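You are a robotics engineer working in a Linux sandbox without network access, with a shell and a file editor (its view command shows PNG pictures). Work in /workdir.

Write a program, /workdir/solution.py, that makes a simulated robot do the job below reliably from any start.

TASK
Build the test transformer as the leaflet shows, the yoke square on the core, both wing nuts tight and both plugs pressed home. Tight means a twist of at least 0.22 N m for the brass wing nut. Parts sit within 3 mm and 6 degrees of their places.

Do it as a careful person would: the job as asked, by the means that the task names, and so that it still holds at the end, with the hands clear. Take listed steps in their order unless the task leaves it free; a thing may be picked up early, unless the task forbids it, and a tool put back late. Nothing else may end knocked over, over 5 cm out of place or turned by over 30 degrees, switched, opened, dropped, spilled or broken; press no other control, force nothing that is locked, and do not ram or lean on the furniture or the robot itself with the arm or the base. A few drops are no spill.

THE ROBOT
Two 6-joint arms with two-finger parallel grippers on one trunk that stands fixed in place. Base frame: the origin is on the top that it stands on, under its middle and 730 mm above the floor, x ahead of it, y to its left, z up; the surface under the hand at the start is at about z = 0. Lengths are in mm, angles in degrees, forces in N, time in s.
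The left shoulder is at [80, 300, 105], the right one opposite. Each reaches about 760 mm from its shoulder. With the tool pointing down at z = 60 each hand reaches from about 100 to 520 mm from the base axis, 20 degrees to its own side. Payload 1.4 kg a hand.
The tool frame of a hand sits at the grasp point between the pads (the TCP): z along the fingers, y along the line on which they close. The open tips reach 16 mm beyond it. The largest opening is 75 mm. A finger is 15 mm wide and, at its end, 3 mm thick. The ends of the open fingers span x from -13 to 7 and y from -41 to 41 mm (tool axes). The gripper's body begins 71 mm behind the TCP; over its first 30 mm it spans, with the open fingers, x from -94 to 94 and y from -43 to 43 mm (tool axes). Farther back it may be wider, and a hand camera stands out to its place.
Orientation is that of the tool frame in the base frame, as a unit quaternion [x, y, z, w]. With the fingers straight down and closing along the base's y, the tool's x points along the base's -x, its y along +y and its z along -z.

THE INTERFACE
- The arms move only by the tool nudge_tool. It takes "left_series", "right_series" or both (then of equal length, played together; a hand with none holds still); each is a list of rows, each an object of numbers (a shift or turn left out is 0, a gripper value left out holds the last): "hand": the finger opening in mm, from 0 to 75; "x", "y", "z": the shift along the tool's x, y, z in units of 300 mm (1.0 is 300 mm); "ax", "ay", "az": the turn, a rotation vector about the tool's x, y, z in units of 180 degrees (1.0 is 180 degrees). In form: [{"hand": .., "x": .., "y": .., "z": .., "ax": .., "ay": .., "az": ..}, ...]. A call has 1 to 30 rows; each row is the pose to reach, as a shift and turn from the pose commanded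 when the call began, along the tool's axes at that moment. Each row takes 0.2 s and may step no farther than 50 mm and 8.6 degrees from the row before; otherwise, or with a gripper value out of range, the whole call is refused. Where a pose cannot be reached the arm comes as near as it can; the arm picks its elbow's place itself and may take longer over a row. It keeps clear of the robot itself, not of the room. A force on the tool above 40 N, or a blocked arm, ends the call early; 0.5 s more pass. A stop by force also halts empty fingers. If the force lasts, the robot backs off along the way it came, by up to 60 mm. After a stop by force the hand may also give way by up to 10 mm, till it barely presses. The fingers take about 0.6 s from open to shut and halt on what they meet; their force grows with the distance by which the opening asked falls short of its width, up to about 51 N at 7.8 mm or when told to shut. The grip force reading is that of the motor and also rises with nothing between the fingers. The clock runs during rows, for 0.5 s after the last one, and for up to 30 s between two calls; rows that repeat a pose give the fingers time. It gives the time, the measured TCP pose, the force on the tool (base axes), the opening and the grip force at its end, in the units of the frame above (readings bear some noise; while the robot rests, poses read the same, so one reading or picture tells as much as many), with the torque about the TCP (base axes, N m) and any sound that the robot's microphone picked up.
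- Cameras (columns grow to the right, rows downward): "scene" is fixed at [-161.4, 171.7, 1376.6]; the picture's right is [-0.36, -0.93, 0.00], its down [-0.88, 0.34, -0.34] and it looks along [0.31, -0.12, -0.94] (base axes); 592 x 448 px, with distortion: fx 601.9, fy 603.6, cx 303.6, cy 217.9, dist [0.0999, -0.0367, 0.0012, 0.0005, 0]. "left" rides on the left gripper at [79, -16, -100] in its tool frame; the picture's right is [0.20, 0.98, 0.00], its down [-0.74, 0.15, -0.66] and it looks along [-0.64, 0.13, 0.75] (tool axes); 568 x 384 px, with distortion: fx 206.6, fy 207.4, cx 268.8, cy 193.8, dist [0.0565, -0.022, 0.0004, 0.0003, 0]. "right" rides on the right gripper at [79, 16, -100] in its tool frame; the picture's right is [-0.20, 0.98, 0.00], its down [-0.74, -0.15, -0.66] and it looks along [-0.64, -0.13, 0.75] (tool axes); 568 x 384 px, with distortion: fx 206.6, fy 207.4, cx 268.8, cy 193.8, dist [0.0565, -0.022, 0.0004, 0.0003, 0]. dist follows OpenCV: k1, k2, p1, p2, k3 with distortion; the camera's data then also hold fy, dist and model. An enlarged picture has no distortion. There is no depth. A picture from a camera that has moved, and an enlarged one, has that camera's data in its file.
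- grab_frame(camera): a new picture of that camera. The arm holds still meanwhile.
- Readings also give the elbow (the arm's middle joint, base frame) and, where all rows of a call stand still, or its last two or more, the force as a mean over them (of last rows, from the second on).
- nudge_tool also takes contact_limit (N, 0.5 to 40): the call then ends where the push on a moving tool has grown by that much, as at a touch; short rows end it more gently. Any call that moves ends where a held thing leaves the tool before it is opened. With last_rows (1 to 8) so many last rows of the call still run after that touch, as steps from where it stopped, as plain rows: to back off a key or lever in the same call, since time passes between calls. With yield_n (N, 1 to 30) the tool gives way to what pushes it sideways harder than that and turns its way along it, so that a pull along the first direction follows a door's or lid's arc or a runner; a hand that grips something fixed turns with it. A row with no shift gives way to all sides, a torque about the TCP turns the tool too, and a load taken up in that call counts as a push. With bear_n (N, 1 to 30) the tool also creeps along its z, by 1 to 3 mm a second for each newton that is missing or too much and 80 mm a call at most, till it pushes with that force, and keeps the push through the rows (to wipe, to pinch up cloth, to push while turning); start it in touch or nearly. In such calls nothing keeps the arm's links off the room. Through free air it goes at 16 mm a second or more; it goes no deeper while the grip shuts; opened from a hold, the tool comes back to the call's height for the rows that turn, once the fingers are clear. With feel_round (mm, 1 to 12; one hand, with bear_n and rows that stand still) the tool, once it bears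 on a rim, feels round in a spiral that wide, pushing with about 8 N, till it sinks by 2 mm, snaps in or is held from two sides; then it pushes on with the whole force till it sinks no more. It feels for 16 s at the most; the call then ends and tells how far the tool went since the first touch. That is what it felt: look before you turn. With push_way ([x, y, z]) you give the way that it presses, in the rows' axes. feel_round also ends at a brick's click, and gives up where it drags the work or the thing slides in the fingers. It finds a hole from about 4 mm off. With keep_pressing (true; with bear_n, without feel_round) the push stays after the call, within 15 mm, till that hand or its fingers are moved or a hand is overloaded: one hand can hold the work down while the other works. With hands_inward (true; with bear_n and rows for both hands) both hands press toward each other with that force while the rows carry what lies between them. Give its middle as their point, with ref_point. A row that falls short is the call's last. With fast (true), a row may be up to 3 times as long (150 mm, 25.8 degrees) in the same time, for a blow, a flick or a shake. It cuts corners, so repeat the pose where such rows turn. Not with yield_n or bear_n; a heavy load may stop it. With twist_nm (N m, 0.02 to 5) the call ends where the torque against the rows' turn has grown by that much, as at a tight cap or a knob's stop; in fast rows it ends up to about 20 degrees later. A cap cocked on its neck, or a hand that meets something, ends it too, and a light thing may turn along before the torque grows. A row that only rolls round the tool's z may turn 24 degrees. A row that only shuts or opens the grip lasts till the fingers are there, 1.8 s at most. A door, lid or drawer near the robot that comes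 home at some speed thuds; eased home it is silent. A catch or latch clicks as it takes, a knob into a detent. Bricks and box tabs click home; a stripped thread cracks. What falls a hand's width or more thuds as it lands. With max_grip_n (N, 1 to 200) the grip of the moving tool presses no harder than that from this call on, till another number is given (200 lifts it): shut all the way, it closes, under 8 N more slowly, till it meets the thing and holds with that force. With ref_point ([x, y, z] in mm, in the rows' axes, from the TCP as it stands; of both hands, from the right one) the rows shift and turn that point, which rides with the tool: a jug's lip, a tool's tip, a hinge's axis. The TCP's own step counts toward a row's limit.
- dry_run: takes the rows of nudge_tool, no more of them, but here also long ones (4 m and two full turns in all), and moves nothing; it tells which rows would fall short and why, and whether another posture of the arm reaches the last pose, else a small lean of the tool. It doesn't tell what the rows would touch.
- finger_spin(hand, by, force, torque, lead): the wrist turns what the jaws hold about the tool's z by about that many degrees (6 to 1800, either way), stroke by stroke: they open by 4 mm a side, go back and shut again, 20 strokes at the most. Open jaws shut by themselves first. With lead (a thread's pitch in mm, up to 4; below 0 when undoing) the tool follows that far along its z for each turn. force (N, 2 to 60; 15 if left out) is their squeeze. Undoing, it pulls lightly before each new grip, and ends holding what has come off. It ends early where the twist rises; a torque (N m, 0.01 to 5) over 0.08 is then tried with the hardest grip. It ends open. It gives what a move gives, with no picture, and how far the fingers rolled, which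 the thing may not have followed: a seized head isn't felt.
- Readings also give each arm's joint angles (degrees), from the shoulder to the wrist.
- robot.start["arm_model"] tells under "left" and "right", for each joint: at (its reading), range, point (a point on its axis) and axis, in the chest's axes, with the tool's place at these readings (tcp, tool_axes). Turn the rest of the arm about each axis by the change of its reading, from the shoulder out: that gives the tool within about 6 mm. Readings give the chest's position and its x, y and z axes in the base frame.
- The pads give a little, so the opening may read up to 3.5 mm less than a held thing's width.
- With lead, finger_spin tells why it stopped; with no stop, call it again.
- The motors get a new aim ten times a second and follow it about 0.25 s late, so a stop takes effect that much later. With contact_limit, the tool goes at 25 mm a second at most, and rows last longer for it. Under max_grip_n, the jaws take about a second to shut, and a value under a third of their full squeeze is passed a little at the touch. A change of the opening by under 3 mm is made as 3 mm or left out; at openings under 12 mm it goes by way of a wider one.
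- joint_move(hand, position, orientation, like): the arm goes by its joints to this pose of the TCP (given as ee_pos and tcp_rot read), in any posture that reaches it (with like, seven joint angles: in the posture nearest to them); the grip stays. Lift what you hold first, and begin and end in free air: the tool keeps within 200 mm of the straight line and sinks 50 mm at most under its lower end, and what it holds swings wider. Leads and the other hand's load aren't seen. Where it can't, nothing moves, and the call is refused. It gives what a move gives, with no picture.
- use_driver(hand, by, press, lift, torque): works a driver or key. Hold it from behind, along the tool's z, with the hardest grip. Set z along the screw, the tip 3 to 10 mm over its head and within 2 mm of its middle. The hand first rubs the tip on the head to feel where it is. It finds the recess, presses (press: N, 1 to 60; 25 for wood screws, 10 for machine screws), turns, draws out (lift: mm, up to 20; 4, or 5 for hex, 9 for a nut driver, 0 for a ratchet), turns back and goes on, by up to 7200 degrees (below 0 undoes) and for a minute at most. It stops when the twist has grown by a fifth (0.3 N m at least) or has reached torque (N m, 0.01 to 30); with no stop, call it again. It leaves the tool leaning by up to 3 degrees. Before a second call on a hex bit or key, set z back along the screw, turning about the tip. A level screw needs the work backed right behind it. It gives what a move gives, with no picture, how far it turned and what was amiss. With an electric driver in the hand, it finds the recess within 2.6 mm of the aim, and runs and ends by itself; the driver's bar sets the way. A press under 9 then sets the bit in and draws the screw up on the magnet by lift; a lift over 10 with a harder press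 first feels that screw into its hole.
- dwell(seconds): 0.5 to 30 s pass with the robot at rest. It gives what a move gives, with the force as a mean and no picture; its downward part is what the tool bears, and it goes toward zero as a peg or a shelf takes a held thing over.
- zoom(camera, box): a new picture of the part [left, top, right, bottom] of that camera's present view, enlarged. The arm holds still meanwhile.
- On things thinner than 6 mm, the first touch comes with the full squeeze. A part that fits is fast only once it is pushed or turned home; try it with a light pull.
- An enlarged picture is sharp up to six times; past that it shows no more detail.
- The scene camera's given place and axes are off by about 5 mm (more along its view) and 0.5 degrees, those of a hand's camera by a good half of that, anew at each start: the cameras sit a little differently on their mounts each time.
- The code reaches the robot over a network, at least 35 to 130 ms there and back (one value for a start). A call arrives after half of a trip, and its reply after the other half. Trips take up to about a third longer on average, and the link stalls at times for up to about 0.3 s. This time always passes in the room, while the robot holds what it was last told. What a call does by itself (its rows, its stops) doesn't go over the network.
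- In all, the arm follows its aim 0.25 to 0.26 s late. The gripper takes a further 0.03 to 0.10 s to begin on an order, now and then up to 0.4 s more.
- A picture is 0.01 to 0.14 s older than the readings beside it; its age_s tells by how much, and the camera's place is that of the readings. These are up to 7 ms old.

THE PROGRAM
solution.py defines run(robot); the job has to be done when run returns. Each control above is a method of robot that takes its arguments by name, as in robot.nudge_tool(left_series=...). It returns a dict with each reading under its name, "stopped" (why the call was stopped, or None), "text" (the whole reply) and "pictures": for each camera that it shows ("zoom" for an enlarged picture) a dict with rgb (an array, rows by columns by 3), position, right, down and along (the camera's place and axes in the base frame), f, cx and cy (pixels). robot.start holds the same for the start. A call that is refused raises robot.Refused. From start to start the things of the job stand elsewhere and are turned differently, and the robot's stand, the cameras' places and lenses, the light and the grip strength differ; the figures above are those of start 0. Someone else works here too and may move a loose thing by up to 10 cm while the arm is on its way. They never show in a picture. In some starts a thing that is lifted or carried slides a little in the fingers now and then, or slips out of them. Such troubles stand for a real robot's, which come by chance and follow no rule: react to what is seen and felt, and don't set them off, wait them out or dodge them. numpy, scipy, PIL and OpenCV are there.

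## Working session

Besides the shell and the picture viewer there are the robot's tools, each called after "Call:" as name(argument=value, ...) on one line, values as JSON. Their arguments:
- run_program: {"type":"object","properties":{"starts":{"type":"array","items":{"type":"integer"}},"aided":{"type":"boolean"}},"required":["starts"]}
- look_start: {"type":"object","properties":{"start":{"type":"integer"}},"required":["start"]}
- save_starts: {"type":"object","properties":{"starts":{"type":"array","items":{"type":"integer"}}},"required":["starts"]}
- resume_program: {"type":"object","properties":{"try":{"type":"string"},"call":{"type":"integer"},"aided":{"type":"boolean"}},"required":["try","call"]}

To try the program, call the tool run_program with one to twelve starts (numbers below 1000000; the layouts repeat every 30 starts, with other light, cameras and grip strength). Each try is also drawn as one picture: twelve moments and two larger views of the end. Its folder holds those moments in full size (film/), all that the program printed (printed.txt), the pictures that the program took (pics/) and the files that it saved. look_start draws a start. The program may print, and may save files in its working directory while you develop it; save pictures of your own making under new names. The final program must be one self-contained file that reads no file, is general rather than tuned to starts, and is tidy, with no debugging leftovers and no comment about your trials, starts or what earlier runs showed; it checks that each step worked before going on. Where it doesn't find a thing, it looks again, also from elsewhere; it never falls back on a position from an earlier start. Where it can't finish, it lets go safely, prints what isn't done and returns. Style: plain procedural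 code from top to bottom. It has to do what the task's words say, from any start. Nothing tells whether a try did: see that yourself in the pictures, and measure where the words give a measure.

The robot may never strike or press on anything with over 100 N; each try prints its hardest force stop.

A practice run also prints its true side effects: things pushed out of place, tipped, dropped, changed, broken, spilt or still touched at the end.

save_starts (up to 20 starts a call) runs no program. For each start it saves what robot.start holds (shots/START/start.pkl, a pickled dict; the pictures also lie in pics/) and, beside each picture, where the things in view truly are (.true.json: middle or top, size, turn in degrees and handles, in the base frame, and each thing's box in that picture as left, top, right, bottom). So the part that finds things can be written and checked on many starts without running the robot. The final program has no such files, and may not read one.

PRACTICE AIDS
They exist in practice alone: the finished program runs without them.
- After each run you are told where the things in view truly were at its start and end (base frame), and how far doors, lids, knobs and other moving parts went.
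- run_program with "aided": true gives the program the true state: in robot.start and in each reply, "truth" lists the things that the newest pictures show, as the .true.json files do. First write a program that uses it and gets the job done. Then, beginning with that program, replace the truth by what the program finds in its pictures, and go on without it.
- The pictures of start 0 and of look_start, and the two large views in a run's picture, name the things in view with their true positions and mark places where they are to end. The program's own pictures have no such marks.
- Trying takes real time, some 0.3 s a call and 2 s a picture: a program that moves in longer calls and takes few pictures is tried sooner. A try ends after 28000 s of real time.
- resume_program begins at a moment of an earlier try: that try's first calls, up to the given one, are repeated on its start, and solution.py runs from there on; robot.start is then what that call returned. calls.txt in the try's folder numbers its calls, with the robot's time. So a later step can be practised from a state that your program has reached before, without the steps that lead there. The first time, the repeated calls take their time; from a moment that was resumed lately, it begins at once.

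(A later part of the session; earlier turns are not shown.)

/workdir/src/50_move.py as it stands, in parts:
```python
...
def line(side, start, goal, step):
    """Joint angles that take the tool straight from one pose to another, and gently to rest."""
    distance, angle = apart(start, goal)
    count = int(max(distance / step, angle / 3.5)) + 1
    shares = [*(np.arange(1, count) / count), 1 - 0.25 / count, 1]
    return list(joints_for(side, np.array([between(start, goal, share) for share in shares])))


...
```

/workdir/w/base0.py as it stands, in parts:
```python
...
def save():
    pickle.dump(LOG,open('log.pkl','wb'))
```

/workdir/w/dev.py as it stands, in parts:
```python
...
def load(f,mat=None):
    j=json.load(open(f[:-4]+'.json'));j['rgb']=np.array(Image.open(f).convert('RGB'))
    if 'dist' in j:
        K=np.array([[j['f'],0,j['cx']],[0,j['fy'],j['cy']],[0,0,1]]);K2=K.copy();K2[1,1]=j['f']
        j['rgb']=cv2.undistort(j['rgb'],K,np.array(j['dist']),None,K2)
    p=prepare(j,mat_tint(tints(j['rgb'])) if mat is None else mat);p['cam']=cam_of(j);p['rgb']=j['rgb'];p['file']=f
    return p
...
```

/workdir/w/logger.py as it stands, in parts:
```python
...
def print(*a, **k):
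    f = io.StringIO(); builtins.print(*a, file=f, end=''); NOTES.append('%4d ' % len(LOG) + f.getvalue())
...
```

View /workdir/w/a.png

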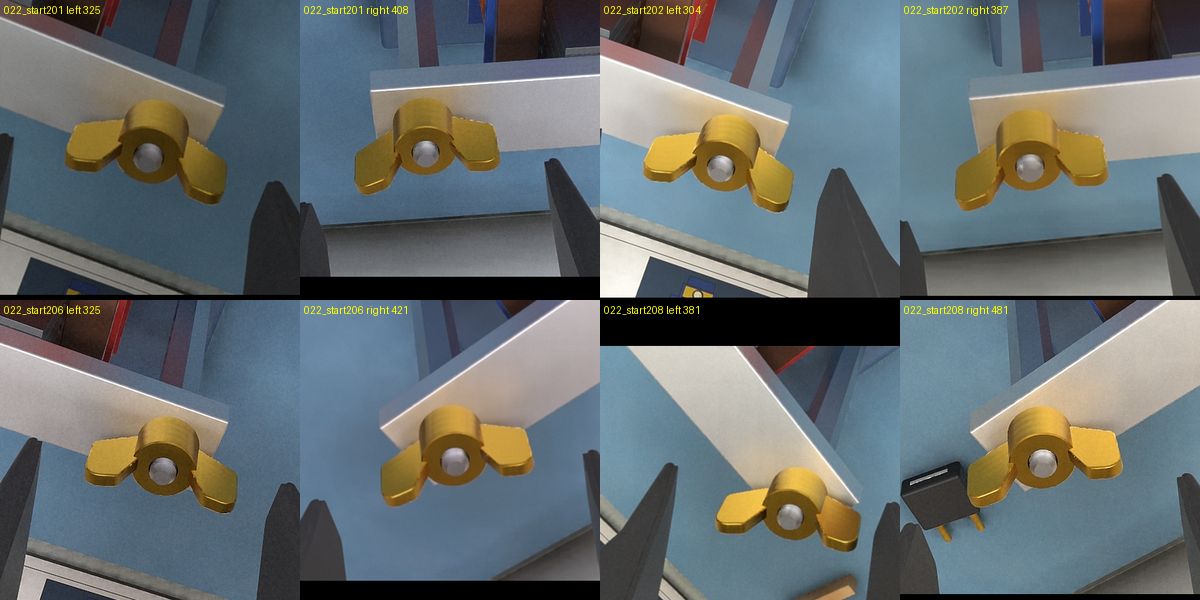

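Call:
run_program(starts=[212,213,214,215,216,217,218,219,220], aided=false)

```text
start 212: the program ran to its end; ended at 817 s after 430 calls; force stops 0; side effects: none; picture: runs/023_start212/film.png
truly, at the start (base frame, mm): fibre spacer middle [259.0, 255.0, 14.0], turned 76.0 degrees; red coil middle [358.0, 242.0, 35.0], turned -65.0 degrees; fibre spacer middle [264.0, -165.0, 14.0], turned 126.0 degrees; blue coil middle [357.0, -142.0, 35.0], turned -110.0 degrees; insulating plate middle [280.0, 385.0, 25.0], turned -90.0 degrees; iron yoke middle [380.0, 385.0, 23.0], turned -86.0 degrees; clamp bar middle [455.0, 320.0, 26.0], turned -90.0 degrees; brass wing nut middle [332.0, -220.0, 18.0], turned -143.0 degrees; brass wing nut middle [335.0, -291.0, 18.0], turned -99.0 degrees; bridging plug middle [430.0, -271.0, 17.0], turned 12.0 degrees; lamp plug middle [423.0, -374.0, 17.0], turned -119.0 degrees; yellow measuring lead middle [462.0, -422.0, 2.0]; blue measuring lead middle [461.0, -475.0, 2.0]; transformer leaflet middle [645.0, 278.0, 133.0], turned -90.0 degrees; yellow test plug middle [592.0, -408.0, 7.0], turned -90.0 degrees; black measuring lead middle [461.0, 522.0, 2.0]
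truly, at the end (base frame, mm): fibre spacer middle [345.0, 92.0, 58.0], turned 90.0 degrees; red coil middle [337.0, 92.0, 87.0], turned -90.0 degrees; fibre spacer middle [345.0, 8.0, 58.0], turned 180.0 degrees; blue coil middle [337.0, 8.0, 87.0], turned -90.0 degrees; insulating plate middle [345.0, 50.0, 115.0], turned 90.0 degrees; iron yoke middle [344.0, 50.0, 133.0], turned 90.0 degrees; clamp bar middle [344.0, 49.0, 150.0], turned 90.0 degrees; brass wing nut middle [345.0, 140.0, 164.0], turned 131.0 degrees; brass wing nut middle [345.0, -40.0, 164.0], turned 101.0 degrees; bridging plug middle [309.0, 93.0, 117.0], turned 90.0 degrees; lamp plug middle [309.0, 8.0, 123.0], turned 90.0 degrees; yellow measuring lead middle [462.0, -422.0, 2.0]; blue measuring lead middle [461.0, -475.0, 2.0]; black measuring lead middle [461.0, 522.0, 2.0]; red measuring lead middle [461.0, 575.0, 2.0]; yellow test plug middle [592.0, -436.0, 7.0], turned -90.0 degrees
The transformer is built.

start 213: the program ran to its end; ended at 839 s after 432 calls; force stops 0; side effects: none; picture: runs/023_start213/film.png
truly, at the start (base frame, mm): fibre spacer middle [210.0, 119.0, 14.0], turned 158.0 degrees; red coil middle [327.0, 168.0, 35.0], turned -136.0 degrees; fibre spacer middle [220.0, -225.0, 14.0], turned -90.0 degrees; blue coil middle [360.0, -239.0, 35.0], turned -4.0 degrees; insulating plate middle [230.0, 285.0, 25.0], turned -90.0 degrees; iron yoke middle [330.0, 285.0, 23.0], turned -86.0 degrees; clamp bar middle [405.0, 220.0, 26.0], turned -90.0 degrees; brass wing nut middle [255.0, -338.0, 18.0], turned 85.0 degrees; brass wing nut middle [220.0, -390.0, 20.0], turned -60.0 degrees; bridging plug middle [220.0, -292.0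, 17.0], turned 121.0 degrees; lamp plug middle [329.0, -496.0, 15.0], turned -104.0 degrees; black measuring lead middle [411.0, 422.0, 2.0]; red measuring lead middle [411.0, 475.0, 2.0]; transformer leaflet middle [595.0, 178.0, 133.0], turned -90.0 degrees; black test plug middle [542.0, 436.0, 7.0], turned -90.0 degrees; washing basket middle [593.0, -190.0, 60.0], turned -90.0 degrees
truly, at the end (base frame, mm): fibre spacer middle [295.0, -8.0, 58.0], turned 90.0 degrees; red coil middle [287.0, -8.0, 87.0], turned -90.0 degrees; fibre spacer middle [295.0, -92.0, 58.0], turned 0.0 degrees; blue coil middle [287.0, -92.0, 87.0], turned -90.0 degrees; insulating plate middle [295.0, -50.0, 115.0], turned 90.0 degrees; iron yoke middle [295.0, -50.0, 133.0], turned 90.0 degrees; clamp bar middle [294.0, -50.0, 150.0], turned -90.0 degrees; brass wing nut middle [295.0, 40.0, 164.0], turned 128.0 degrees; brass wing nut middle [295.0, -140.0, 164.0], turned -79.0 degrees; bridging plug middle [259.0, -8.0, 118.0], turned 90.0 degrees; lamp plug middle [259.0, -93.0, 121.0], turned 90.0 degrees; black measuring lead middle [411.0, 422.0, 2.0]; red measuring lead middle [411.0, 475.0, 2.0]; yellow measuring lead middle [412.0, -522.0, 2.0]; blue measuring lead middle [411.0, -575.0, 2.0]; yellow test plug middle [542.0, -508.0, 7.0], turned -90.0 degrees
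The transformer is built.

start 214: the program ran to its end; ended at 1048 s after 523 calls; force stops 0; side effects: none; picture: runs/023_start214/film.png
truly, at the start (base frame, mm): fibre spacer middle [266.0, 191.0, 14.0], turned 8.0 degrees; red coil middle [378.0, 217.0, 35.0], turned -141.0 degrees; fibre spacer middle [291.0, -291.0, 14.0], turned -7.0 degrees; blue coil middle [287.0, -179.0, 35.0], turned 114.0 degrees; insulating plate middle [280.0, 335.0, 25.0], turned -90.0 degrees; iron yoke middle [380.0, 335.0, 23.0], turned -86.0 degrees; clamp bar middle [455.0, 270.0, 26.0], turned -90.0 degrees; brass wing nut middle [428.0, -201.0, 18.0], turned 83.0 degrees; brass wing nut middle [429.0, -302.0, 18.0], turned -90.0 degrees; bridging plug middle [369.0, -231.0, 17.0], turned 93.0 degrees; lamp plug middle [448.0, -95.0, 17.0], turned 62.0 degrees; black measuring lead middle [461.0, 472.0, 2.0]; yellow measuring lead middle [462.0, -472.0, 2.0]; transformer leaflet middle [645.0, 228.0, 133.0], turned -90.0 degrees; red measuring lead middle [461.0, 525.0, 2.0]; blue measuring lead middle [461.0, -525.0, 2.0]
truly, at the end (base frame, mm): fibre spacer middle [345.0, 42.0, 58.0], turned -90.0 degrees; red coil middle [337.0, 42.0, 87.0], turned -91.0 degrees; fibre spacer middle [345.0, -42.0, 58.0], turned 0.0 degrees; blue coil middle [337.0, -42.0, 87.0], turned -90.0 degrees; insulating plate middle [345.0, 0.0, 115.0], turned 90.0 degrees; iron yoke middle [345.0, 0.0, 133.0], turned 90.0 degrees; clamp bar middle [345.0, -1.0, 150.0], turned -91.0 degrees; brass wing nut middle [345.0, 90.0, 164.0], turned 125.0 degrees; brass wing nut middle [345.0, -90.0, 164.0], turned 99.0 degrees; bridging plug middle [309.0, 42.0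, 117.0], turned 89.0 degrees; lamp plug middle [309.0, -42.0, 121.0], turned 90.0 degrees; black measuring lead middle [461.0, 472.0, 2.0]; yellow measuring lead middle [462.0, -472.0, 2.0]; blue measuring lead middle [461.0, -525.0, 2.0]; red measuring lead middle [461.0, 525.0, 2.0]; black test plug middle [592.0, 458.0, 7.0], turned -90.0 degrees
The transformer is built.

start 215: the program ran to its end; ended at 1113 s after 577 calls; force stops 0; side effects: none; picture: runs/023_start215/film.png
truly, at the start (base frame, mm): fibre spacer middle [270.0, 125.0, 14.0], turned -90.0 degrees; red coil middle [358.0, 142.0, 35.0], turned -65.0 degrees; fibre spacer middle [344.0, -246.0, 14.0], turned 175.0 degrees; blue coil middle [422.0, -263.0, 35.0], turned -20.0 degrees; insulating plate middle [280.0, 285.0, 25.0], turned -90.0 degrees; iron yoke middle [380.0, 285.0, 23.0], turned -86.0 degrees; clamp bar middle [455.0, 220.0, 26.0], turned -90.0 degrees; brass wing nut middle [414.0, -387.0, 18.0], turned -24.0 degrees; brass wing nut middle [267.0, -305.0, 18.0], turned -118.0 degrees; bridging plug middle [319.0, -398.0, 17.0], turned 129.0 degrees; lamp plug middle [422.0, -460.0, 17.0], turned 123.0 degrees; black measuring lead middle [461.0, 422.0, 2.0]; red measuring lead middle [461.0, 475.0, 2.0]; black test plug middle [592.0, 408.0, 7.0], turned -90.0 degrees; black test plug middle [592.0, 436.0, 7.0], turned -90.0 degrees; yellow measuring lead middle [462.0, -522.0, 2.0]
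truly, at the end (base frame, mm): fibre spacer middle [345.0, -8.0, 58.0], turned -180.0 degrees; red coil middle [337.0, -8.0, 87.0], turned -90.0 degrees; fibre spacer middle [345.0, -92.0, 58.0], turned -90.0 degrees; blue coil middle [338.0, -92.0, 87.0], turned -90.0 degrees; insulating plate middle [345.0, -50.0, 115.0], turned -90.0 degrees; iron yoke middle [344.0, -50.0, 133.0], turned 90.0 degrees; clamp bar middle [345.0, -51.0, 150.0], turned -90.0 degrees; brass wing nut middle [345.0, -140.0, 164.0], turned 100.0 degrees; bridging plug middle [309.0, -8.0, 119.0], turned 90.0 degrees; lamp plug middle [309.0, -92.0, 121.0], turned 90.0 degrees; black measuring lead middle [461.0, 422.0, 2.0]; red measuring lead middle [461.0, 475.0, 2.0]; yellow measuring lead middle [462.0, -522.0, 2.0]; blue measuring lead middle [461.0, -575.0, 2.0]; black test plug middle [592.0, 436.0, 7.0], turned -90.0 degrees; red test plug middle [592.0, 461.0, 7.0], turned -90.0 degrees
The transformer is built.

start 216: the program ran to its end; ended at 885 s after 472 calls; force stops 0; side effects: none; picture: runs/023_start216/film.png
truly, at the start (base frame, mm): fibre spacer middle [270.0, 125.0, 14.0], turned -90.0 degrees; red coil middle [384.0, 150.0, 35.0], turned 174.0 degrees; fibre spacer middle [270.0, -225.0, 14.0], turned -90.0 degrees; blue coil middle [367.0, -266.0, 35.0], turned -6.0 degrees; insulating plate middle [280.0, 285.0, 25.0], turned -90.0 degrees; iron yoke middle [380.0, 285.0, 23.0], turned -86.0 degrees; clamp bar middle [455.0, 220.0, 26.0], turned -90.0 degrees; brass wing nut middle [401.0, -190.0, 18.0], turned -165.0 degrees; brass wing nut middle [331.0, -348.0, 18.0], turned 103.0 degrees; bridging plug middle [413.0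, -400.0, 17.0], turned -117.0 degrees; lamp plug middle [472.0, -369.0, 17.0], turned 14.0 degrees; black measuring lead middle [461.0, 422.0, 2.0]; red measuring lead middle [461.0, 475.0, 2.0]; black test plug middle [592.0, 408.0, 7.0], turned -90.0 degrees; yellow measuring lead middle [462.0, -522.0, 2.0]; transformer stand middle [345.0, -50.0, 89.0], turned -90.0 degrees
truly, at the end (base frame, mm): fibre spacer middle [345.0, -8.0, 58.0], turned -180.0 degrees; red coil middle [337.0, -8.0, 87.0], turned -90.0 degrees; fibre spacer middle [345.0, -92.0, 58.0], turned 1.0 degrees; blue coil middle [337.0, -92.0, 87.0], turned -90.0 degrees; insulating plate middle [345.0, -50.0, 115.0], turned -90.0 degrees; iron yoke middle [345.0, -50.0, 133.0], turned 90.0 degrees; clamp bar middle [345.0, -49.0, 150.0], turned -90.0 degrees; brass wing nut middle [345.0, -140.0, 164.0], turned 101.0 degrees; bridging plug middle [309.0, -8.0, 118.0], turned -90.0 degrees; lamp plug middle [309.0, -92.0, 122.0], turned 90.0 degrees; black measuring lead middle [461.0, 422.0, 2.0]; red measuring lead middle [461.0, 475.0, 2.0]; yellow measuring lead middle [462.0, -522.0, 2.0]; blue measuring lead middle [461.0, -575.0, 2.0]; yellow test plug middle [592.0, -508.0, 7.0], turned -90.0 degrees; black test plug middle [592.0, 436.0, 7.0], turned -90.0 degrees
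The transformer is built.

start 217: the program ran to its end; ended at 1043 s after 505 calls; force stops 0; side effects: none; picture: runs/023_start217/film.png
truly, at the start (base frame, mm): fibre spacer middle [220.0, 275.0, 14.0], turned -90.0 degrees; red coil middle [328.0, 317.0, 35.0], turned 1.0 degrees; fibre spacer middle [220.0, -75.0, 14.0], turned -90.0 degrees; blue coil middle [360.0, -79.0, 35.0], turned 93.0 degrees; insulating plate middle [230.0, 435.0, 25.0], turned -90.0 degrees; iron yoke middle [330.0, 435.0, 23.0], turned -86.0 degrees; clamp bar middle [405.0, 370.0, 26.0], turned -90.0 degrees; brass wing nut middle [229.0, -152.0, 18.0], turned -142.0 degrees; bridging plug middle [340.0, -187.0, 31.0], turned -77.0 degrees; lamp plug middle [365.0, -298.0, 17.0], turned -90.0 degrees; yellow measuring lead middle [412.0, -372.0, 2.0]; blue measuring lead middle [411.0, -425.0, 2.0]; transformer leaflet middle [595.0, 328.0, 133.0], turned -90.0 degrees; yellow test plug middle [542.0, -358.0, 7.0], turned -90.0 degrees; yellow test plug middle [542.0, -386.0, 7.0], turned -90.0 degrees; blue test plug middle [542.0, -411.0, 7.0], turned -90.0 degrees
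truly, at the end (base frame, mm): fibre spacer middle [294.0, 143.0, 58.0], turned -90.0 degrees; red coil middle [287.0, 142.0, 87.0], turned -90.0 degrees; fibre spacer middle [295.0, 58.0, 58.0], turned -90.0 degrees; blue coil middle [287.0, 58.0, 87.0], turned -90.0 degrees; insulating plate middle [295.0, 100.0, 115.0], turned 90.0 degrees; iron yoke middle [295.0, 99.0, 133.0], turned 90.0 degrees; clamp bar middle [295.0, 101.0, 150.0], turned 90.0 degrees; brass wing nut middle [295.0, 190.0, 164.0], turned -139.0 degrees; brass wing nut middle [295.0, 10.0, 164.0], turned 99.0 degrees; bridging plug middle [259.0, 142.0, 118.0], turned -90.0 degrees; lamp plug middle [259.0, 58.0, 121.0], turned 90.0 degrees; blue measuring lead middle [411.0, -425.0, 2.0]; yellow measuring lead middle [412.0, -372.0, 2.0]; black measuring lead middle [411.0, 572.0, 2.0]; red measuring lead middle [411.0, 625.0, 2.0]; blue test plug middle [542.0, -439.0, 7.0], turned -90.0 degrees
The transformer is built.

start 218: the program ran to its end; ended at 894 s after 455 calls; force stops 0; side effects: none; picture: runs/023_start218/film.png
truly, at the start (base frame, mm): fibre spacer middle [259.0, 201.0, 14.0], turned 154.0 degrees; red coil middle [371.0, 157.0, 35.0], turned -83.0 degrees; fibre spacer middle [271.0, -212.0, 14.0], turned -172.0 degrees; blue coil middle [391.0, -153.0, 35.0], turned -91.0 degrees; insulating plate middle [280.0, 335.0, 25.0], turned -90.0 degrees; iron yoke middle [374.0, 318.0, 23.0], turned -128.0 degrees; clamp bar middle [455.0, 270.0, 26.0], turned -90.0 degrees; brass wing nut middle [395.0, -226.0, 18.0], turned 176.0 degrees; brass wing nut middle [270.0, -340.0, 20.0], turned -60.0 degrees; bridging plug middle [312.0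, -303.0, 17.0], turned -59.0 degrees; lamp plug middle [391.0, -427.0, 17.0], turned 52.0 degrees; black measuring lead middle [461.0, 472.0, 2.0]; yellow measuring lead middle [462.0, -472.0, 2.0]; transformer leaflet middle [645.0, 228.0, 133.0], turned -90.0 degrees; red measuring lead middle [461.0, 525.0, 2.0]; blue measuring lead middle [461.0, -525.0, 2.0]
truly, at the end (base frame, mm): fibre spacer middle [345.0, 42.0, 58.0], turned 90.0 degrees; red coil middle [337.0, 42.0, 87.0], turned -90.0 degrees; fibre spacer middle [344.0, -42.0, 58.0], turned 180.0 degrees; blue coil middle [337.0, -42.0, 87.0], turned -91.0 degrees; insulating plate middle [345.0, 0.0, 115.0], turned -90.0 degrees; iron yoke middle [345.0, -1.0, 133.0], turned 90.0 degrees; clamp bar middle [344.0, -1.0, 150.0], turned -90.0 degrees; brass wing nut middle [345.0, 90.0, 164.0], turned -171.0 degrees; brass wing nut middle [345.0, -90.0, 164.0], turned -80.0 degrees; bridging plug middle [309.0, 42.0, 117.0], turned 90.0 degrees; lamp plug middle [309.0, -42.0, 122.0], turned 89.0 degrees; black measuring lead middle [461.0, 472.0, 2.0]; yellow measuring lead middle [462.0, -472.0, 2.0]; red measuring lead middle [461.0, 525.0, 2.0]; blue measuring lead middle [461.0, -525.0, 2.0]; black test plug middle [592.0, 458.0, 7.0], turned -90.0 degrees
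The transformer is built.

start 219: the program ran to its end; ended at 940 s after 466 calls; force stops 0; side effects: none; picture: runs/023_start219/film.png
truly, at the start (base frame, mm): fibre spacer middle [270.0, 175.0, 14.0], turned -90.0 degrees; red coil middle [382.0, 172.0, 35.0], turned -145.0 degrees; fibre spacer middle [325.0, -166.0, 14.0], turned 67.0 degrees; blue coil middle [415.0, -217.0, 35.0], turned 15.0 degrees; insulating plate middle [280.0, 335.0, 25.0], turned -90.0 degrees; iron yoke middle [380.0, 335.0, 23.0], turned -86.0 degrees; clamp bar middle [455.0, 270.0, 26.0], turned -90.0 degrees; brass wing nut middle [270.0, -270.0, 20.0], turned -120.0 degrees; brass wing nut middle [408.0, -304.0, 18.0], turned 63.0 degrees; bridging plug middle [323.0, -344.0, 17.0], turned -83.0 degrees; lamp plug middle [361.0, -435.0, 17.0], turned -28.0 degrees; black measuring lead middle [461.0, 472.0, 2.0]; yellow measuring lead middle [462.0, -472.0, 2.0]; transformer leaflet middle [645.0, 228.0, 133.0], turned -90.0 degrees; red measuring lead middle [461.0, 525.0, 2.0]; blue measuring lead middle [461.0, -525.0, 2.0]
truly, at the end (base frame, mm): fibre spacer middle [345.0, 42.0, 58.0], turned -90.0 degrees; red coil middle [337.0, 42.0, 87.0], turned -90.0 degrees; fibre spacer middle [345.0, -42.0, 58.0], turned 180.0 degrees; blue coil middle [337.0, -42.0, 87.0], turned -90.0 degrees; insulating plate middle [345.0, 0.0, 115.0], turned -90.0 degrees; iron yoke middle [345.0, 0.0, 133.0], turned 90.0 degrees; clamp bar middle [345.0, 0.0, 150.0], turned -90.0 degrees; brass wing nut middle [345.0, 90.0, 164.0], turned -55.0 degrees; brass wing nut middle [345.0, -90.0, 164.0], turned 98.0 degrees; bridging plug middle [309.0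, 43.0, 117.0], turned 90.0 degrees; lamp plug middle [309.0, -43.0, 121.0], turned 90.0 degrees; yellow measuring lead middle [462.0, -472.0, 2.0]; blue measuring lead middle [461.0, -525.0, 2.0]; black measuring lead middle [461.0, 472.0, 2.0]; red measuring lead middle [461.0, 525.0, 2.0]; yellow test plug middle [592.0, -458.0, 7.0], turned -90.0 degrees
The transformer is built.

start 220: the program ran to its end; ended at 974 s after 515 calls; force stops 0; side effects: none; picture: runs/023_start220/film.png
truly, at the start (base frame, mm): fibre spacer middle [262.0, 267.0, 14.0], turned -179.0 degrees; red coil middle [357.0, 280.0, 35.0], turned -86.0 degrees; fibre spacer middle [270.0, -75.0, 14.0], turned -90.0 degrees; blue coil middle [357.0, -92.0, 35.0], turned -110.0 degrees; insulating plate middle [280.0, 435.0, 25.0], turned -90.0 degrees; iron yoke middle [380.0, 435.0, 23.0], turned -86.0 degrees; clamp bar middle [455.0, 370.0, 26.0], turned -90.0 degrees; brass wing nut middle [268.0, -240.0, 18.0], turned 140.0 degrees; brass wing nut middle [328.0, -162.0, 18.0], turned -20.0 degrees; bridging plug middle [329.0, -215.0, 17.0], turned -133.0 degrees; lamp plug middle [467.0, -160.0, 17.0], turned 123.0 degrees; yellow measuring lead middle [462.0, -372.0, 2.0]; blue measuring lead middle [461.0, -425.0, 2.0]; transformer stand middle [345.0, 100.0, 89.0], turned -90.0 degrees; yellow test plug middle [592.0, -358.0, 7.0], turned -90.0 degrees; transformer kit board middle [365.0, 100.0, 13.0], turned -90.0 degrees
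truly, at the end (base frame, mm): fibre spacer middle [337.0, 139.0, 58.0], turned 93.0 degrees; red coil middle [330.0, 138.0, 87.0], turned -87.0 degrees; fibre spacer middle [343.0, 55.0, 58.0], turned 4.0 degrees; blue coil middle [335.0, 54.0, 87.0], turned -86.0 degrees; insulating plate middle [340.0, 97.0, 115.0], turned 94.0 degrees; iron yoke middle [339.0, 97.0, 133.0], turned 94.0 degrees; clamp bar middle [340.0, 98.0, 150.0], turned 93.0 degrees; brass wing nut middle [345.0, 7.0, 164.0], turned 102.0 degrees; bridging plug middle [302.0, 136.0, 117.0], turned 93.0 degrees; lamp plug middle [307.0, 52.0, 122.0], turned 94.0 degrees; blue measuring lead middle [461.0, -425.0, 2.0]; yellow measuring lead middle [462.0, -372.0, 2.0]; black measuring lead middle [461.0, 572.0, 2.0]; red measuring lead middle [461.0, 625.0, 2.0]; transformer stand middle [340.0, 97.0, 89.0], turned -87.0 degrees; blue test plug middle [592.0, -439.0, 7.0], turned -90.0 degrees
The transformer is built.
```

```bash
cd /workdir; for r in runs/021_start*; do echo "== $r"; grep -A3 -B2 "HEARD" $r/notes.txt | grep "press \|proud\|HEARD" | cut -c1-110; done | head -90; echo; awk '{printf "%s:%s:%s ", $1,$2,substr($4,1,1)}' runs/023_start215/calls.txt | tr ' ' '\n' | tail -130 | tr '\n' ' '
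```

```text
== runs/021_start100
 386    press 10 [-2.19  0.41 -0.8   0.38  0.54  0.08] [-0.5  0.9  8.6]
 387    press 14 [-2.71  1.49 -2.62  0.17  0.78 -0.07] [-0.4  0.1 11.8]
 388 HEARD heard: snap
 388    press 19 [-3.37  0.82 -7.54  0.5   1.36 -0.02] [ 1.  -0.8 16.9]
 437    press 14 [-3.47 -0.61 -4.21 -0.07  0.81  0.18] [ 0.7  1.  15.4]
 438    press 19 [-3.43 -1.75 -7.8  -0.51  1.15  0.07] [-1.5 -0.8 18.2]
 439 HEARD heard: snap
 439    press 24 [ -5.26  -2.8  -12.51  -0.79   1.4    0.23] [ 0.6 -0.4 21.7]
== runs/021_start104
 429    press 16 [-2.03 -0.27 -1.37  0.18  0.55 -0.19] [-0.7  0.  16.4]
 430    press 22 [-2.99  2.25 -3.39  0.62  0.9  -0.09] [-1.2 -0.9 20. ]
 431 HEARD heard: snap
 431    press 28 [-4.36  2.6  -8.7   0.86  1.37 -0.15] [ 0.5  0.2 25.2]
 465    press 14 [-3.46 -0.1  -4.55 -0.14  0.95  0.19] [-1.5 -1.7 11.8]
 466    press 19 [-3.17 -0.91 -6.85 -0.14  1.2   0.19] [-0.6  0.7 17.8]
 467 HEARD heard: snap
 467    press 24 [ -5.31  -1.54 -12.86  -0.82   1.55   0.17] [ 0.1 -0.5 21.6]
== runs/021_start106
 470    press 14 [-2.93  0.26 -5.15  0.1   0.84 -0.22] [ 1.3 -0.7 14.5]
 471    press 19 [-2.92  0.97 -6.36  0.18  0.95  0.03] [ 0.2  0.2 18.5]
 472 HEARD heard: snap
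 472    press 24 [ -2.77   1.39 -11.41   0.67   1.4   -0.12] [-1.6  2.3 18.8]
 553    press 22 [-4.16 -0.9  -5.28  0.07  1.08  0.29] [-1.6 -1.1 21.2]
 554    press 28 [ -5.18  -1.2  -10.97  -0.76   2.03   0.32] [-0.6 -1.1 24.9]
 555 HEARD heard: snap
 555    press 33 [ -6.25  -1.46 -15.72  -0.54   1.92   0.37] [-1.1  0.7 31.9]
== runs/021_start107
 432    press 16 [-3.26 -0.81 -2.   -0.13  0.73 -0.26] [-0.2 -1.2 15.6]
 433    press 22 [-4.36  0.1  -3.08 -0.14  1.07 -0.25] [-2.   1.1 21.3]
 434 HEARD heard: snap
 434    press 28 [ -5.4    0.71 -12.34   1.03   2.47  -0.26] [-0.7  0.2 23.1]
 484    press 10 [-0.34 -0.5  -1.73 -0.    0.17 -0.05] [-2.  -1.7  7.8]
 485    press 14 [-1.64  0.15 -3.43 -0.14  0.42  0.03] [-1.5 -1.4 14.1]
 486 HEARD heard: snap
 486    press 19 [-2.   -0.83 -8.3  -0.36  0.87 -0.02] [-0.4  0.4 16.8]
== runs/021_start111
 427    press 14 [-2.21 -0.63 -3.77  0.2   0.77 -0.24] [ 0.1 -1.2 15. ]
 428    press 19 [-3.72  0.8  -5.95  0.14  1.   -0.01] [-3.   3.4 15.4]
 429 HEARD heard: snap
 429    press 24 [ -4.6    1.49 -12.11   0.8    1.48  -0.32] [ 0.6  0.4 22.1]
 493    press 16 [-2.09 -0.94 -2.35 -0.03  0.55  0.07] [-0.1  1.  16.3]
 494    press 22 [-4.24 -1.26 -6.2  -0.9   1.34  0.25] [ 0.1 -1.  20.8]
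 495 HEARD heard: snap
 495    press 28 [ -4.06  -3.2  -11.03  -1.11   1.45   0.09] [ 0.2  0.3 24.6]
== runs/021_start113
 450    press 14 [-3.53  0.45 -4.66 -0.06  0.99 -0.35] [ 0.7 -2.7 16. ]
 451    press 19 [-5.04  1.05 -6.85  0.19  1.36 -0.37] [-2.   1.5 19. ]
 452 HEARD heard: snap
 452    press 24 [ -6.93   1.89 -13.76   0.71   1.99  -0.54] [-1.3  0.7 21.1]
 502    press 10 [-1.75 -0.24 -0.87  0.09  0.19  0.01] [0.4 0.  8.7]
 503    press 14 [-1.35 -0.45 -2.81 -0.1   0.64 -0.15] [-0.6  1.6 14.6]
 504 HEARD heard: snap
 504    press 19 [-3.64 -0.23 -7.68 -0.26  1.12  0.04] [ 0.8 -0.2 15. ]
== runs/021_start114
 433    press 14 [-2.08  1.02 -1.66  0.13  0.32 -0.09] [-2.   2.2 10.3]
 434    press 19 [-0.95  1.52 -3.    0.5   0.91  0.44] [ 0.5 -1.3 18.7]
 435 HEARD heard: snap
 435    press 24 [-2.51  1.34 -7.14  0.65  1.25  0.23] [ 0.1  0.3 20.5]
 505    press 19 [-2.49 -0.33 -6.58  0.3   0.67  0.08] [-0.4  2.1 18.7]
 506    press 24 [ -4.55  -0.44 -11.7   -0.47   1.3    0.36] [-1.5 -2.2 21. ]
 507 HEARD heard: snap
 509    proud 1.6530653728833187
== runs/021_start142
 408    press 14 [-3.39 -1.19 -4.46 -0.41  0.86 -0.26] [ 0.3 -2.9 14.8]
 409    press 19 [-4.2  -0.65 -6.5  -0.1   1.12 -0.52] [-0.2 -1.2 19.7]
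 410 HEARD heard: snap
 410    press 24 [ -6.1    0.39 -13.23   0.5    1.82  -0.55] [-0.5  1.6 21.5]
 464    press 10 [-2.5  -1.6  -2.68 -0.26  0.83  0.15] [ 2.8  0.7 12.8]
 465    press 14 [-2.5  -2.62 -3.65 -0.24  0.58  0.03] [-1.1  0.2 14.1]
 466 HEARD heard: snap
 466    press 19 [-3.16 -1.88 -8.09 -0.85  1.28  0.13] [ 0.3 -1.1 17.1]
== runs/021_start91
 428    press 10 [-0.63  0.13 -0.99  0.02  0.36 -0.1 ] [-2.7  2.9  7.2]
 429    press 14 [-2.77 -0.49 -2.51  0.02  0.37 -0.1 ] [-2.8  3.7 11.1]
 430 HEARD heard: snap
 430    press 19 [-1.96  0.36 -7.54  0.58  1.07  0.01] [-1.3 -0.2 18.2]
 496    press 16 [-2.09 -0.05 -2.85 -0.15  0.51  0.32] [ 1.8  1.7 18. ]
 497    press 22 [-3.27 -2.27 -5.42 -0.48  0.88  0.25] [ 0.   0.3 20.8]
 498 HEARD heard: snap
 498    press 28 [ -4.17  -1.93 -13.01  -1.23   1.59   0.57] [ 0.5 -0.2 23.1]
== runs/021_start92
 403    press 14 [-0.13  0.92 -1.35  0.11  0.41  0.15] [-0.2  0.9 13.8]
 404    press 19 [-0.84  1.12 -2.46  0.15  0.3  -0.08] [ 1.5 -2.1 18.8]
 405 HEARD heard: snap
 405    press 24 [-2.42  1.16 -8.8   1.    1.11 -0.26] [ 1.3 -0.9 22.8]
 439    press 10 [-2.45 -0.06 -2.26 -0.    0.63  0.16] [ 0.2  1.4 10.3]
 440    press 14 [-3.03 -0.19 -4.24 -0.16  0.88  0.36] [ 0.1  1.7 14.7]
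 441 HEARD heard: snap
 441    press 19 [-3.6  -0.34 -9.41 -0.49  1.23  0.28] [-2.6 -1.  15.3]

448:895.0:n 449:896.6:n 450:896.9:z 451:898.9:n 452:898.9:z 453:902.4:n 454:902.4:z 455:905.4:n 456:906.1:n 457:907.3:n 458:909.1:n 459:912.5:n 460:912.6:z 461:921.4:n 462:921.5:z 463:924.0:n 464:924.1:z 465:925.8:n 466:927.5:n 467:928.3:n 468:929.7:n 469:931.2:n 470:931.3:z 471:939.4:n 472:939.5:z 473:943.6:n 474:943.7:z 475:945.1:n 476:946.1:n 477:947.7:n 478:949.2:n 479:949.3:z 480:955.2:n 481:955.3:z 482:957.7:n 483:958.5:n 484:959.6:n 485:961.4:n 486:967.5:n 487:967.5:z 488:970.7:n 489:970.8:z 490:972.2:n 491:973.8:n 492:975.3:n 493:975.4:z 494:982.4:n 495:983.6:n 496:983.6:z 497:983.9:z 498:984.5:z 499:987.3:n 500:987.4:z 501:988.7:n 502:988.8:z 503:990.2:n 504:990.3:z 505:992.5:n 506:992.5:z 507:995.0:n 508:995.7:n 509:996.9:n 510:998.2:n 511:998.3:z 512:1005.3:n 513:1006.1:n 514:1006.1:z 515:1007.8:n 516:1009.0:n 517:1010.2:n 518:1011.3:n 519:1012.5:n 520:1013.7:n 521:1015.3:n 522:1016.4:n 523:1016.6:z 524:1023.1:n 525:1026.3:n 526:1026.4:z 527:1030.3:n 528:1030.4:z 529:1032.0:n 530:1033.6:n 531:1035.1:n 532:1035.2:z 533:1042.1:n 534:1043.1:n 535:1043.2:z 536:1045.5:n 537:1046.3:n 538:1047.5:n 539:1049.2:n 540:1055.0:n 541:1059.8:n 542:1059.9:z 543:1063.9:n 544:1064.0:z 545:1065.5:n 546:1067.0:n 547:1068.6:n 548:1068.7:z 549:1075.1:n 550:1075.1:z 551:1075.2:z 552:1075.6:z 553:1078.5:n 554:1078.5:z 555:1079.9:n 556:1080.0:z 557:1081.4:n 558:1081.4:z 559:1083.4:n 560:1084.3:n 561:1086.3:n 562:1087.7:n 563:1087.7:z 564:1094.8:n 565:1095.8:n 566:1099.0:n 567:1099.1:z 568:1100.7:n 569:1101.8:n 570:1103.0:n 571:1104.2:n 572:1105.3:n 573:1106.6:n 574:1107.8:n 575:1108.9:n 576:1109.0:z 577:1112.7:n 
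```

View /workdir/runs/023_start220/film.png

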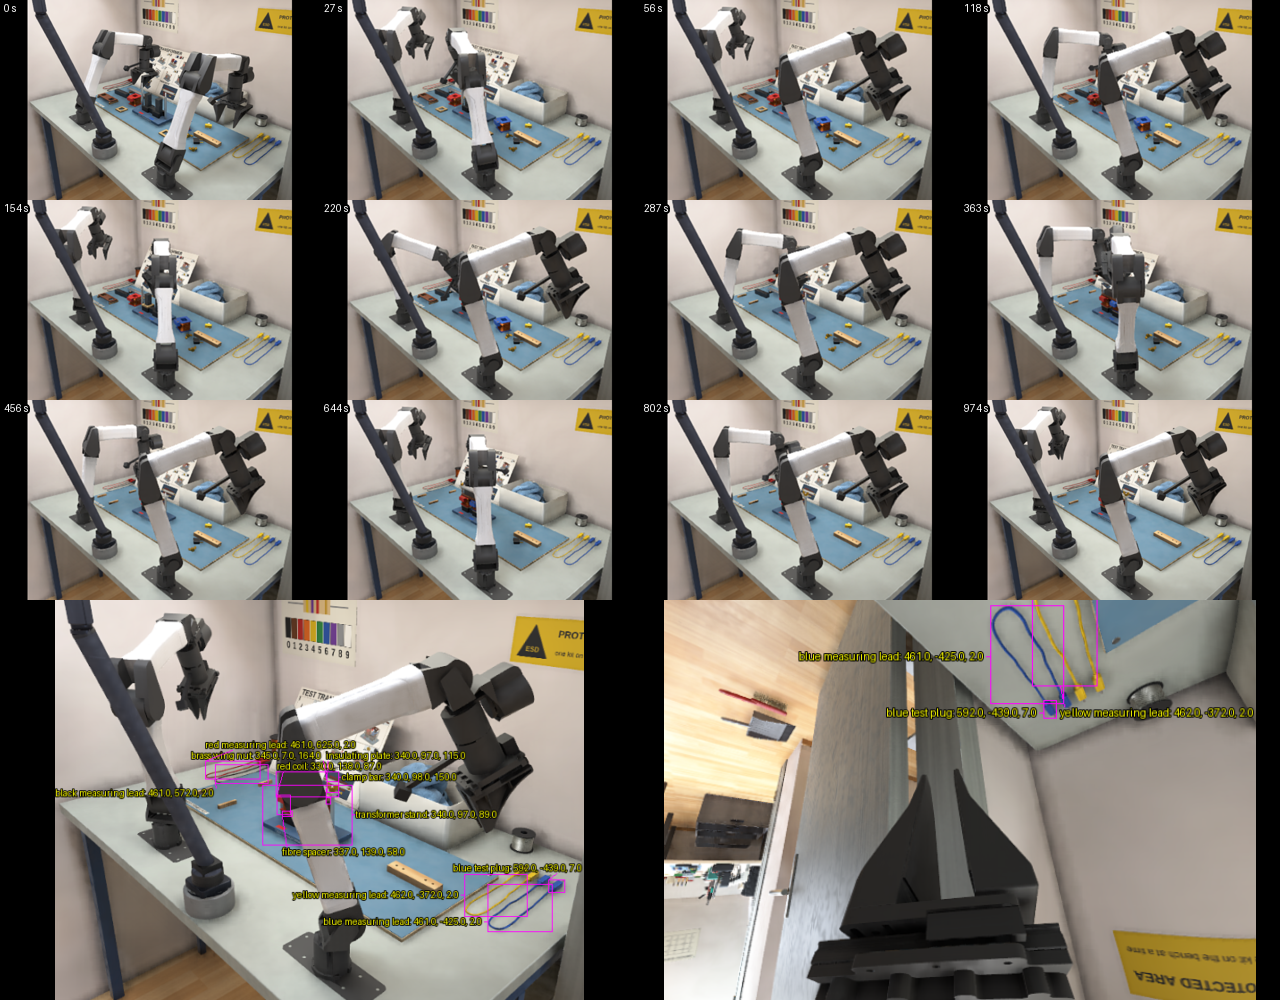

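```bash
cd /workdir; python3 - <<'EOF'
import glob
from PIL import Image, ImageDraw
fs=sorted(glob.glob('runs/023_start220/film/*.png'));print(Image.open(fs[0]).size)
W,H=Image.open(fs[0]).size
sheet=Image.new('RGB',(1400,3*300))
for i,f in enumerate(fs):
    im=Image.open(f).convert('RGB').crop((int(W*.36),int(H*.40),int(W*.58),int(H*.65))).resize((350,300),Image.LANCZOS)
    d=ImageDraw.Draw(im);d.text((4,4),f.split('/')[-1],fill=(255,255,0))
    for x in range(0,350,50): d.line((x,290,x,300),fill=(255,255,0))
    sheet.paste(im,(350*(i%4),300*(i//4)))
sheet.save('w/a.png')
EOF
grep -v "nudge_tool$\|zoom$" runs/023_start220/calls.txt | head; grep -h "SHOVES" -B7 -A6 runs/021_start92/notes.txt | cut -c1-130 | head -40
```

```text
(640, 400)
268 550.8 s joint_move
279 566.4 s joint_move
347 729.2 s joint_move
392 794.8 s joint_move
449 880.0 s joint_move
453 889.4 s joint_move
 357    nut at [  0.74 -91.19 152.76] axis [ 0.01 -0.01  1.  ] yaw 28
 358  690.8 SETTLE right True [ 0.03 -0.    0.08 -0.15 -0.12  0.04]
 359 SNAP tighten right nut t 692.4
 361  695.7 twist 8.0 turned -6.27 0.27 33.0 [1.7 1.  1.4] leeway 8.1
 362  696.9 twist 11.5 turned -9.44 0.3 33.0 [2.4 1.5 2. ] leeway 8.1
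 363  698.1 twist 15.0 turned -12.95 0.34 33.0 [0.5 0.  0.7] leeway 8.2
 364  699.3 twist 18.5 turned -15.99 0.4 33.0 [1.9 0.1 0.2] leeway 8.0
 365  700.6 SHOVES [-6.3 -6.1 -0.6] [3.2 1.9 1.1]
 368  703.2 nut on stud met 0.80 like 0.90 seen 0.90 n 152
 368    nut at [  0.28 -90.13 153.  ] axis [0. 0. 1.] yaw 11
 368  703.2 DONE right nut
 368 SNAP plan bridging plug t 703.2
 368  703.2 PLAN bridging plug right True tilt 25 > 65 width 32 to [312.36  90.47 119.  ]
 370  708.0 search bridging plug met 1.00 like 0.79 seen 1.00 n 96
```

View /workdir/w/a.png

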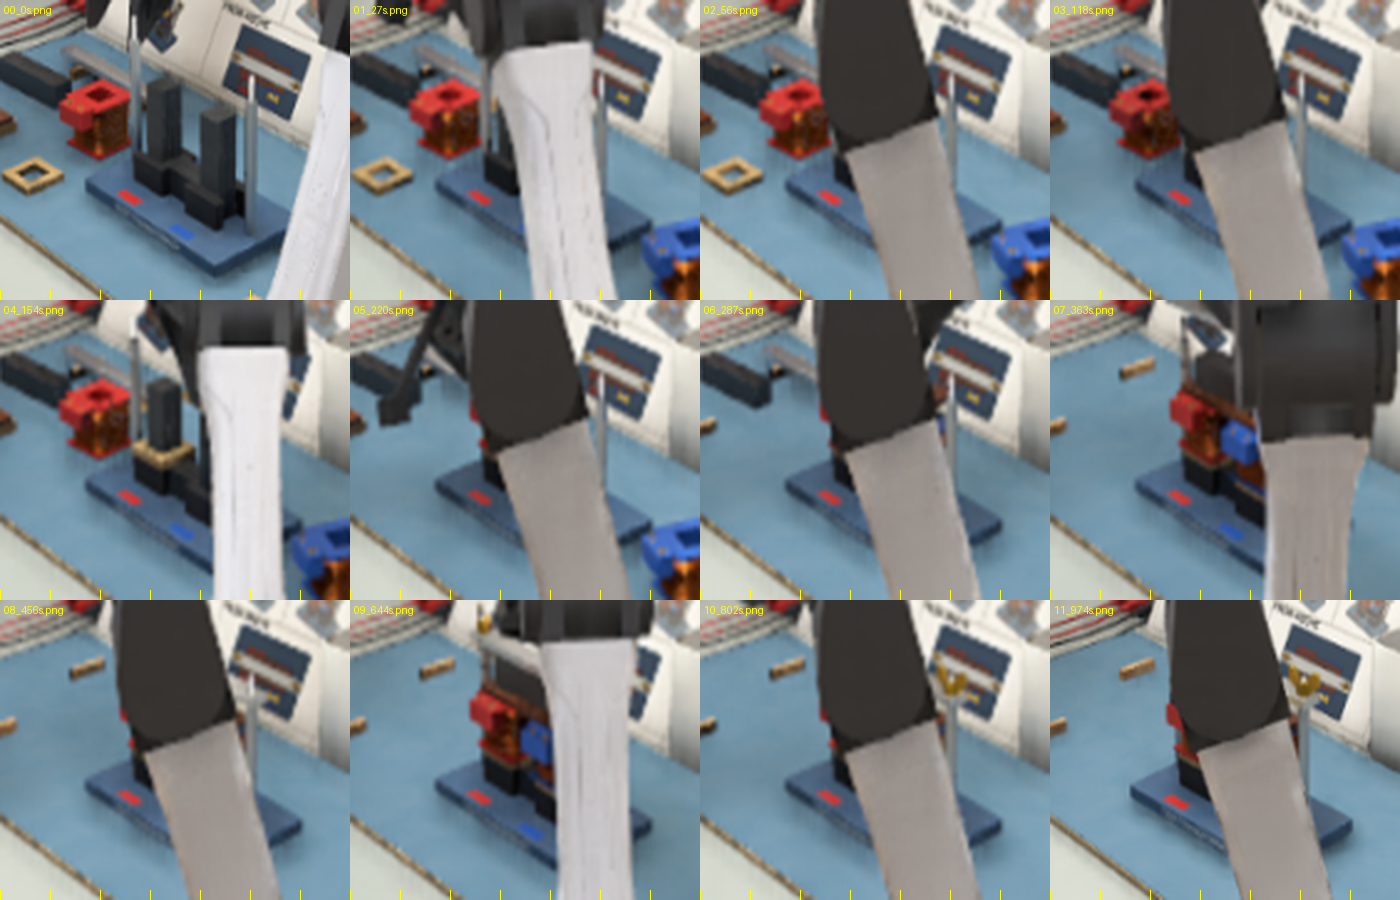

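```bash
cd /workdir; awk '$1>=385{printf "%s:%s:%s ", $1,$2,substr($4,1,1)}' runs/023_start220/calls.txt; echo; cat > w/sheet.py <<'EOF'
# sheet.py RUN first last cols width: the zoom pictures of these calls
import sys, glob, json
from PIL import Image, ImageDraw
run,a,b,n,w=sys.argv[1],*map(int,sys.argv[2:6])
calls=[l.split() for l in open('runs/%s/calls.txt'%run) if l.split()[3]=='zoom']
fs=sorted(glob.glob('runs/%s/pics/*_zoom.png'%run),key=lambda f:int(f.split('/')[-1].split('_')[0]));assert len(fs)==len(calls),(len(fs),len(calls))
some=[(c,f) for c,f in zip(calls,fs) if a<=int(c[0])<=b];h=int(w*.68)
sheet=Image.new('RGB',(w*n,h*((len(some)+n-1)//n)))
for i,(c,f) in enumerate(some):
    im=Image.open(f).convert('RGB').resize((w,h),Image.LANCZOS);p=json.load(open(f[:-3]+'json'))['position']
    ImageDraw.Draw(im).text((3,3),'%s %ss %s'%(c[0],c[1],[round(x) for x in p]),fill=(255,255,0));sheet.paste(im,(w*(i%n),h*(i//n)))
sheet.save('w/a.png');print(len(some))
EOF
python3 w/sheet.py 023_start220 393 470 6 270
```

```text
385:782.3:n 386:783.1:n 387:784.3:n 388:785.7:n 389:785.8:z 390:793.0:n 391:794.0:n 392:794.8:j 393:797.8:n 394:797.9:z 395:799.4:n 396:800.6:n 397:801.8:n 398:802.9:n 399:804.1:n 400:805.3:n 401:806.5:n 402:807.6:n 403:807.7:z 404:812.6:n 405:816.0:n 406:816.1:z 407:820.0:n 408:820.1:z 409:821.6:n 410:823.2:n 411:824.8:n 412:824.9:z 413:828.6:n 414:828.6:z 415:831.1:n 416:831.9:n 417:833.0:n 418:834.8:n 419:841.4:n 420:841.5:z 421:845.3:n 422:845.4:z 423:846.8:n 424:848.4:n 425:850.0:n 426:850.1:z 427:857.3:n 428:859.9:n 429:859.9:z 430:860.1:z 431:860.6:z 432:863.4:n 433:863.4:z 434:866.1:n 435:866.2:z 436:867.7:n 437:867.7:z 438:869.2:n 439:869.2:z 440:870.8:n 441:870.9:z 442:872.4:n 443:873.2:n 444:874.4:n 445:875.3:n 446:875.4:z 447:878.6:n 448:878.6:z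 449:880.0:j 450:883.7:n 451:883.8:z 452:888.5:n 453:889.4:j 454:892.8:n 455:892.9:z 456:896.5:n 457:900.6:n 458:900.7:z 459:906.6:n 460:906.7:z 461:908.0:n 462:908.1:z 463:910.6:n 464:912.2:n 465:913.9:n 466:914.0:z 467:915.6:n 468:915.7:z 469:916.0:z 470:916.5:z 471:919.8:n 472:919.8:z 473:923.2:n 474:923.3:z 475:926.2:n 476:926.2:z 477:929.3:n 478:929.4:z 479:932.3:n 480:932.4:z 481:934.0:n 482:934.1:z 483:936.0:n 484:936.1:z 485:937.7:n 486:937.8:z 487:939.6:n 488:940.4:n 489:941.5:n 490:942.9:n 491:943.0:z 492:944.9:n 493:944.9:z 494:946.7:n 495:947.9:n 496:949.0:n 497:950.2:n 498:951.4:n 499:952.6:n 500:954.1:n 501:955.3:n 502:955.4:z 503:957.3:n 504:957.4:z 505:959.0:n 506:960.2:n 507:961.4:n 508:962.6:n 509:963.8:n 510:964.9:n 511:966.1:n 512:967.7:n 513:968.9:n 514:968.9:z 515:973.9:n 
28
```

View /workdir/w/a.png

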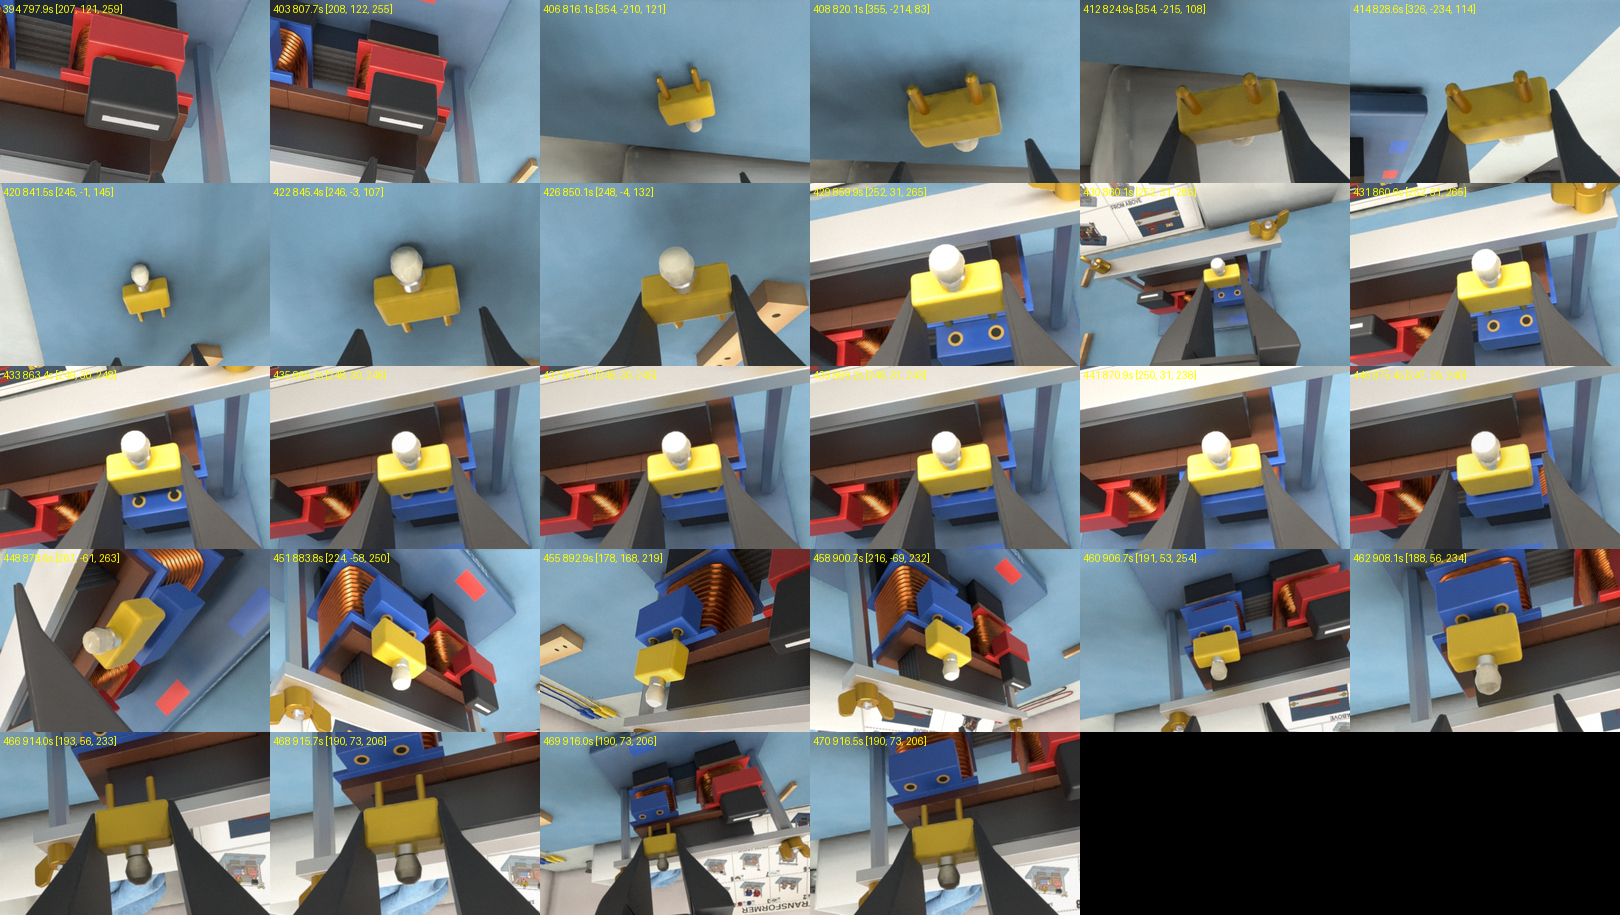

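```bash
cd /workdir; cp solution.py final_022.py; cat > solution.py <<'EOF'
def run(robot):
    print(robot.start["text"])
    print(robot.start["stopped"])
EOF
```

```text
(no output)
```

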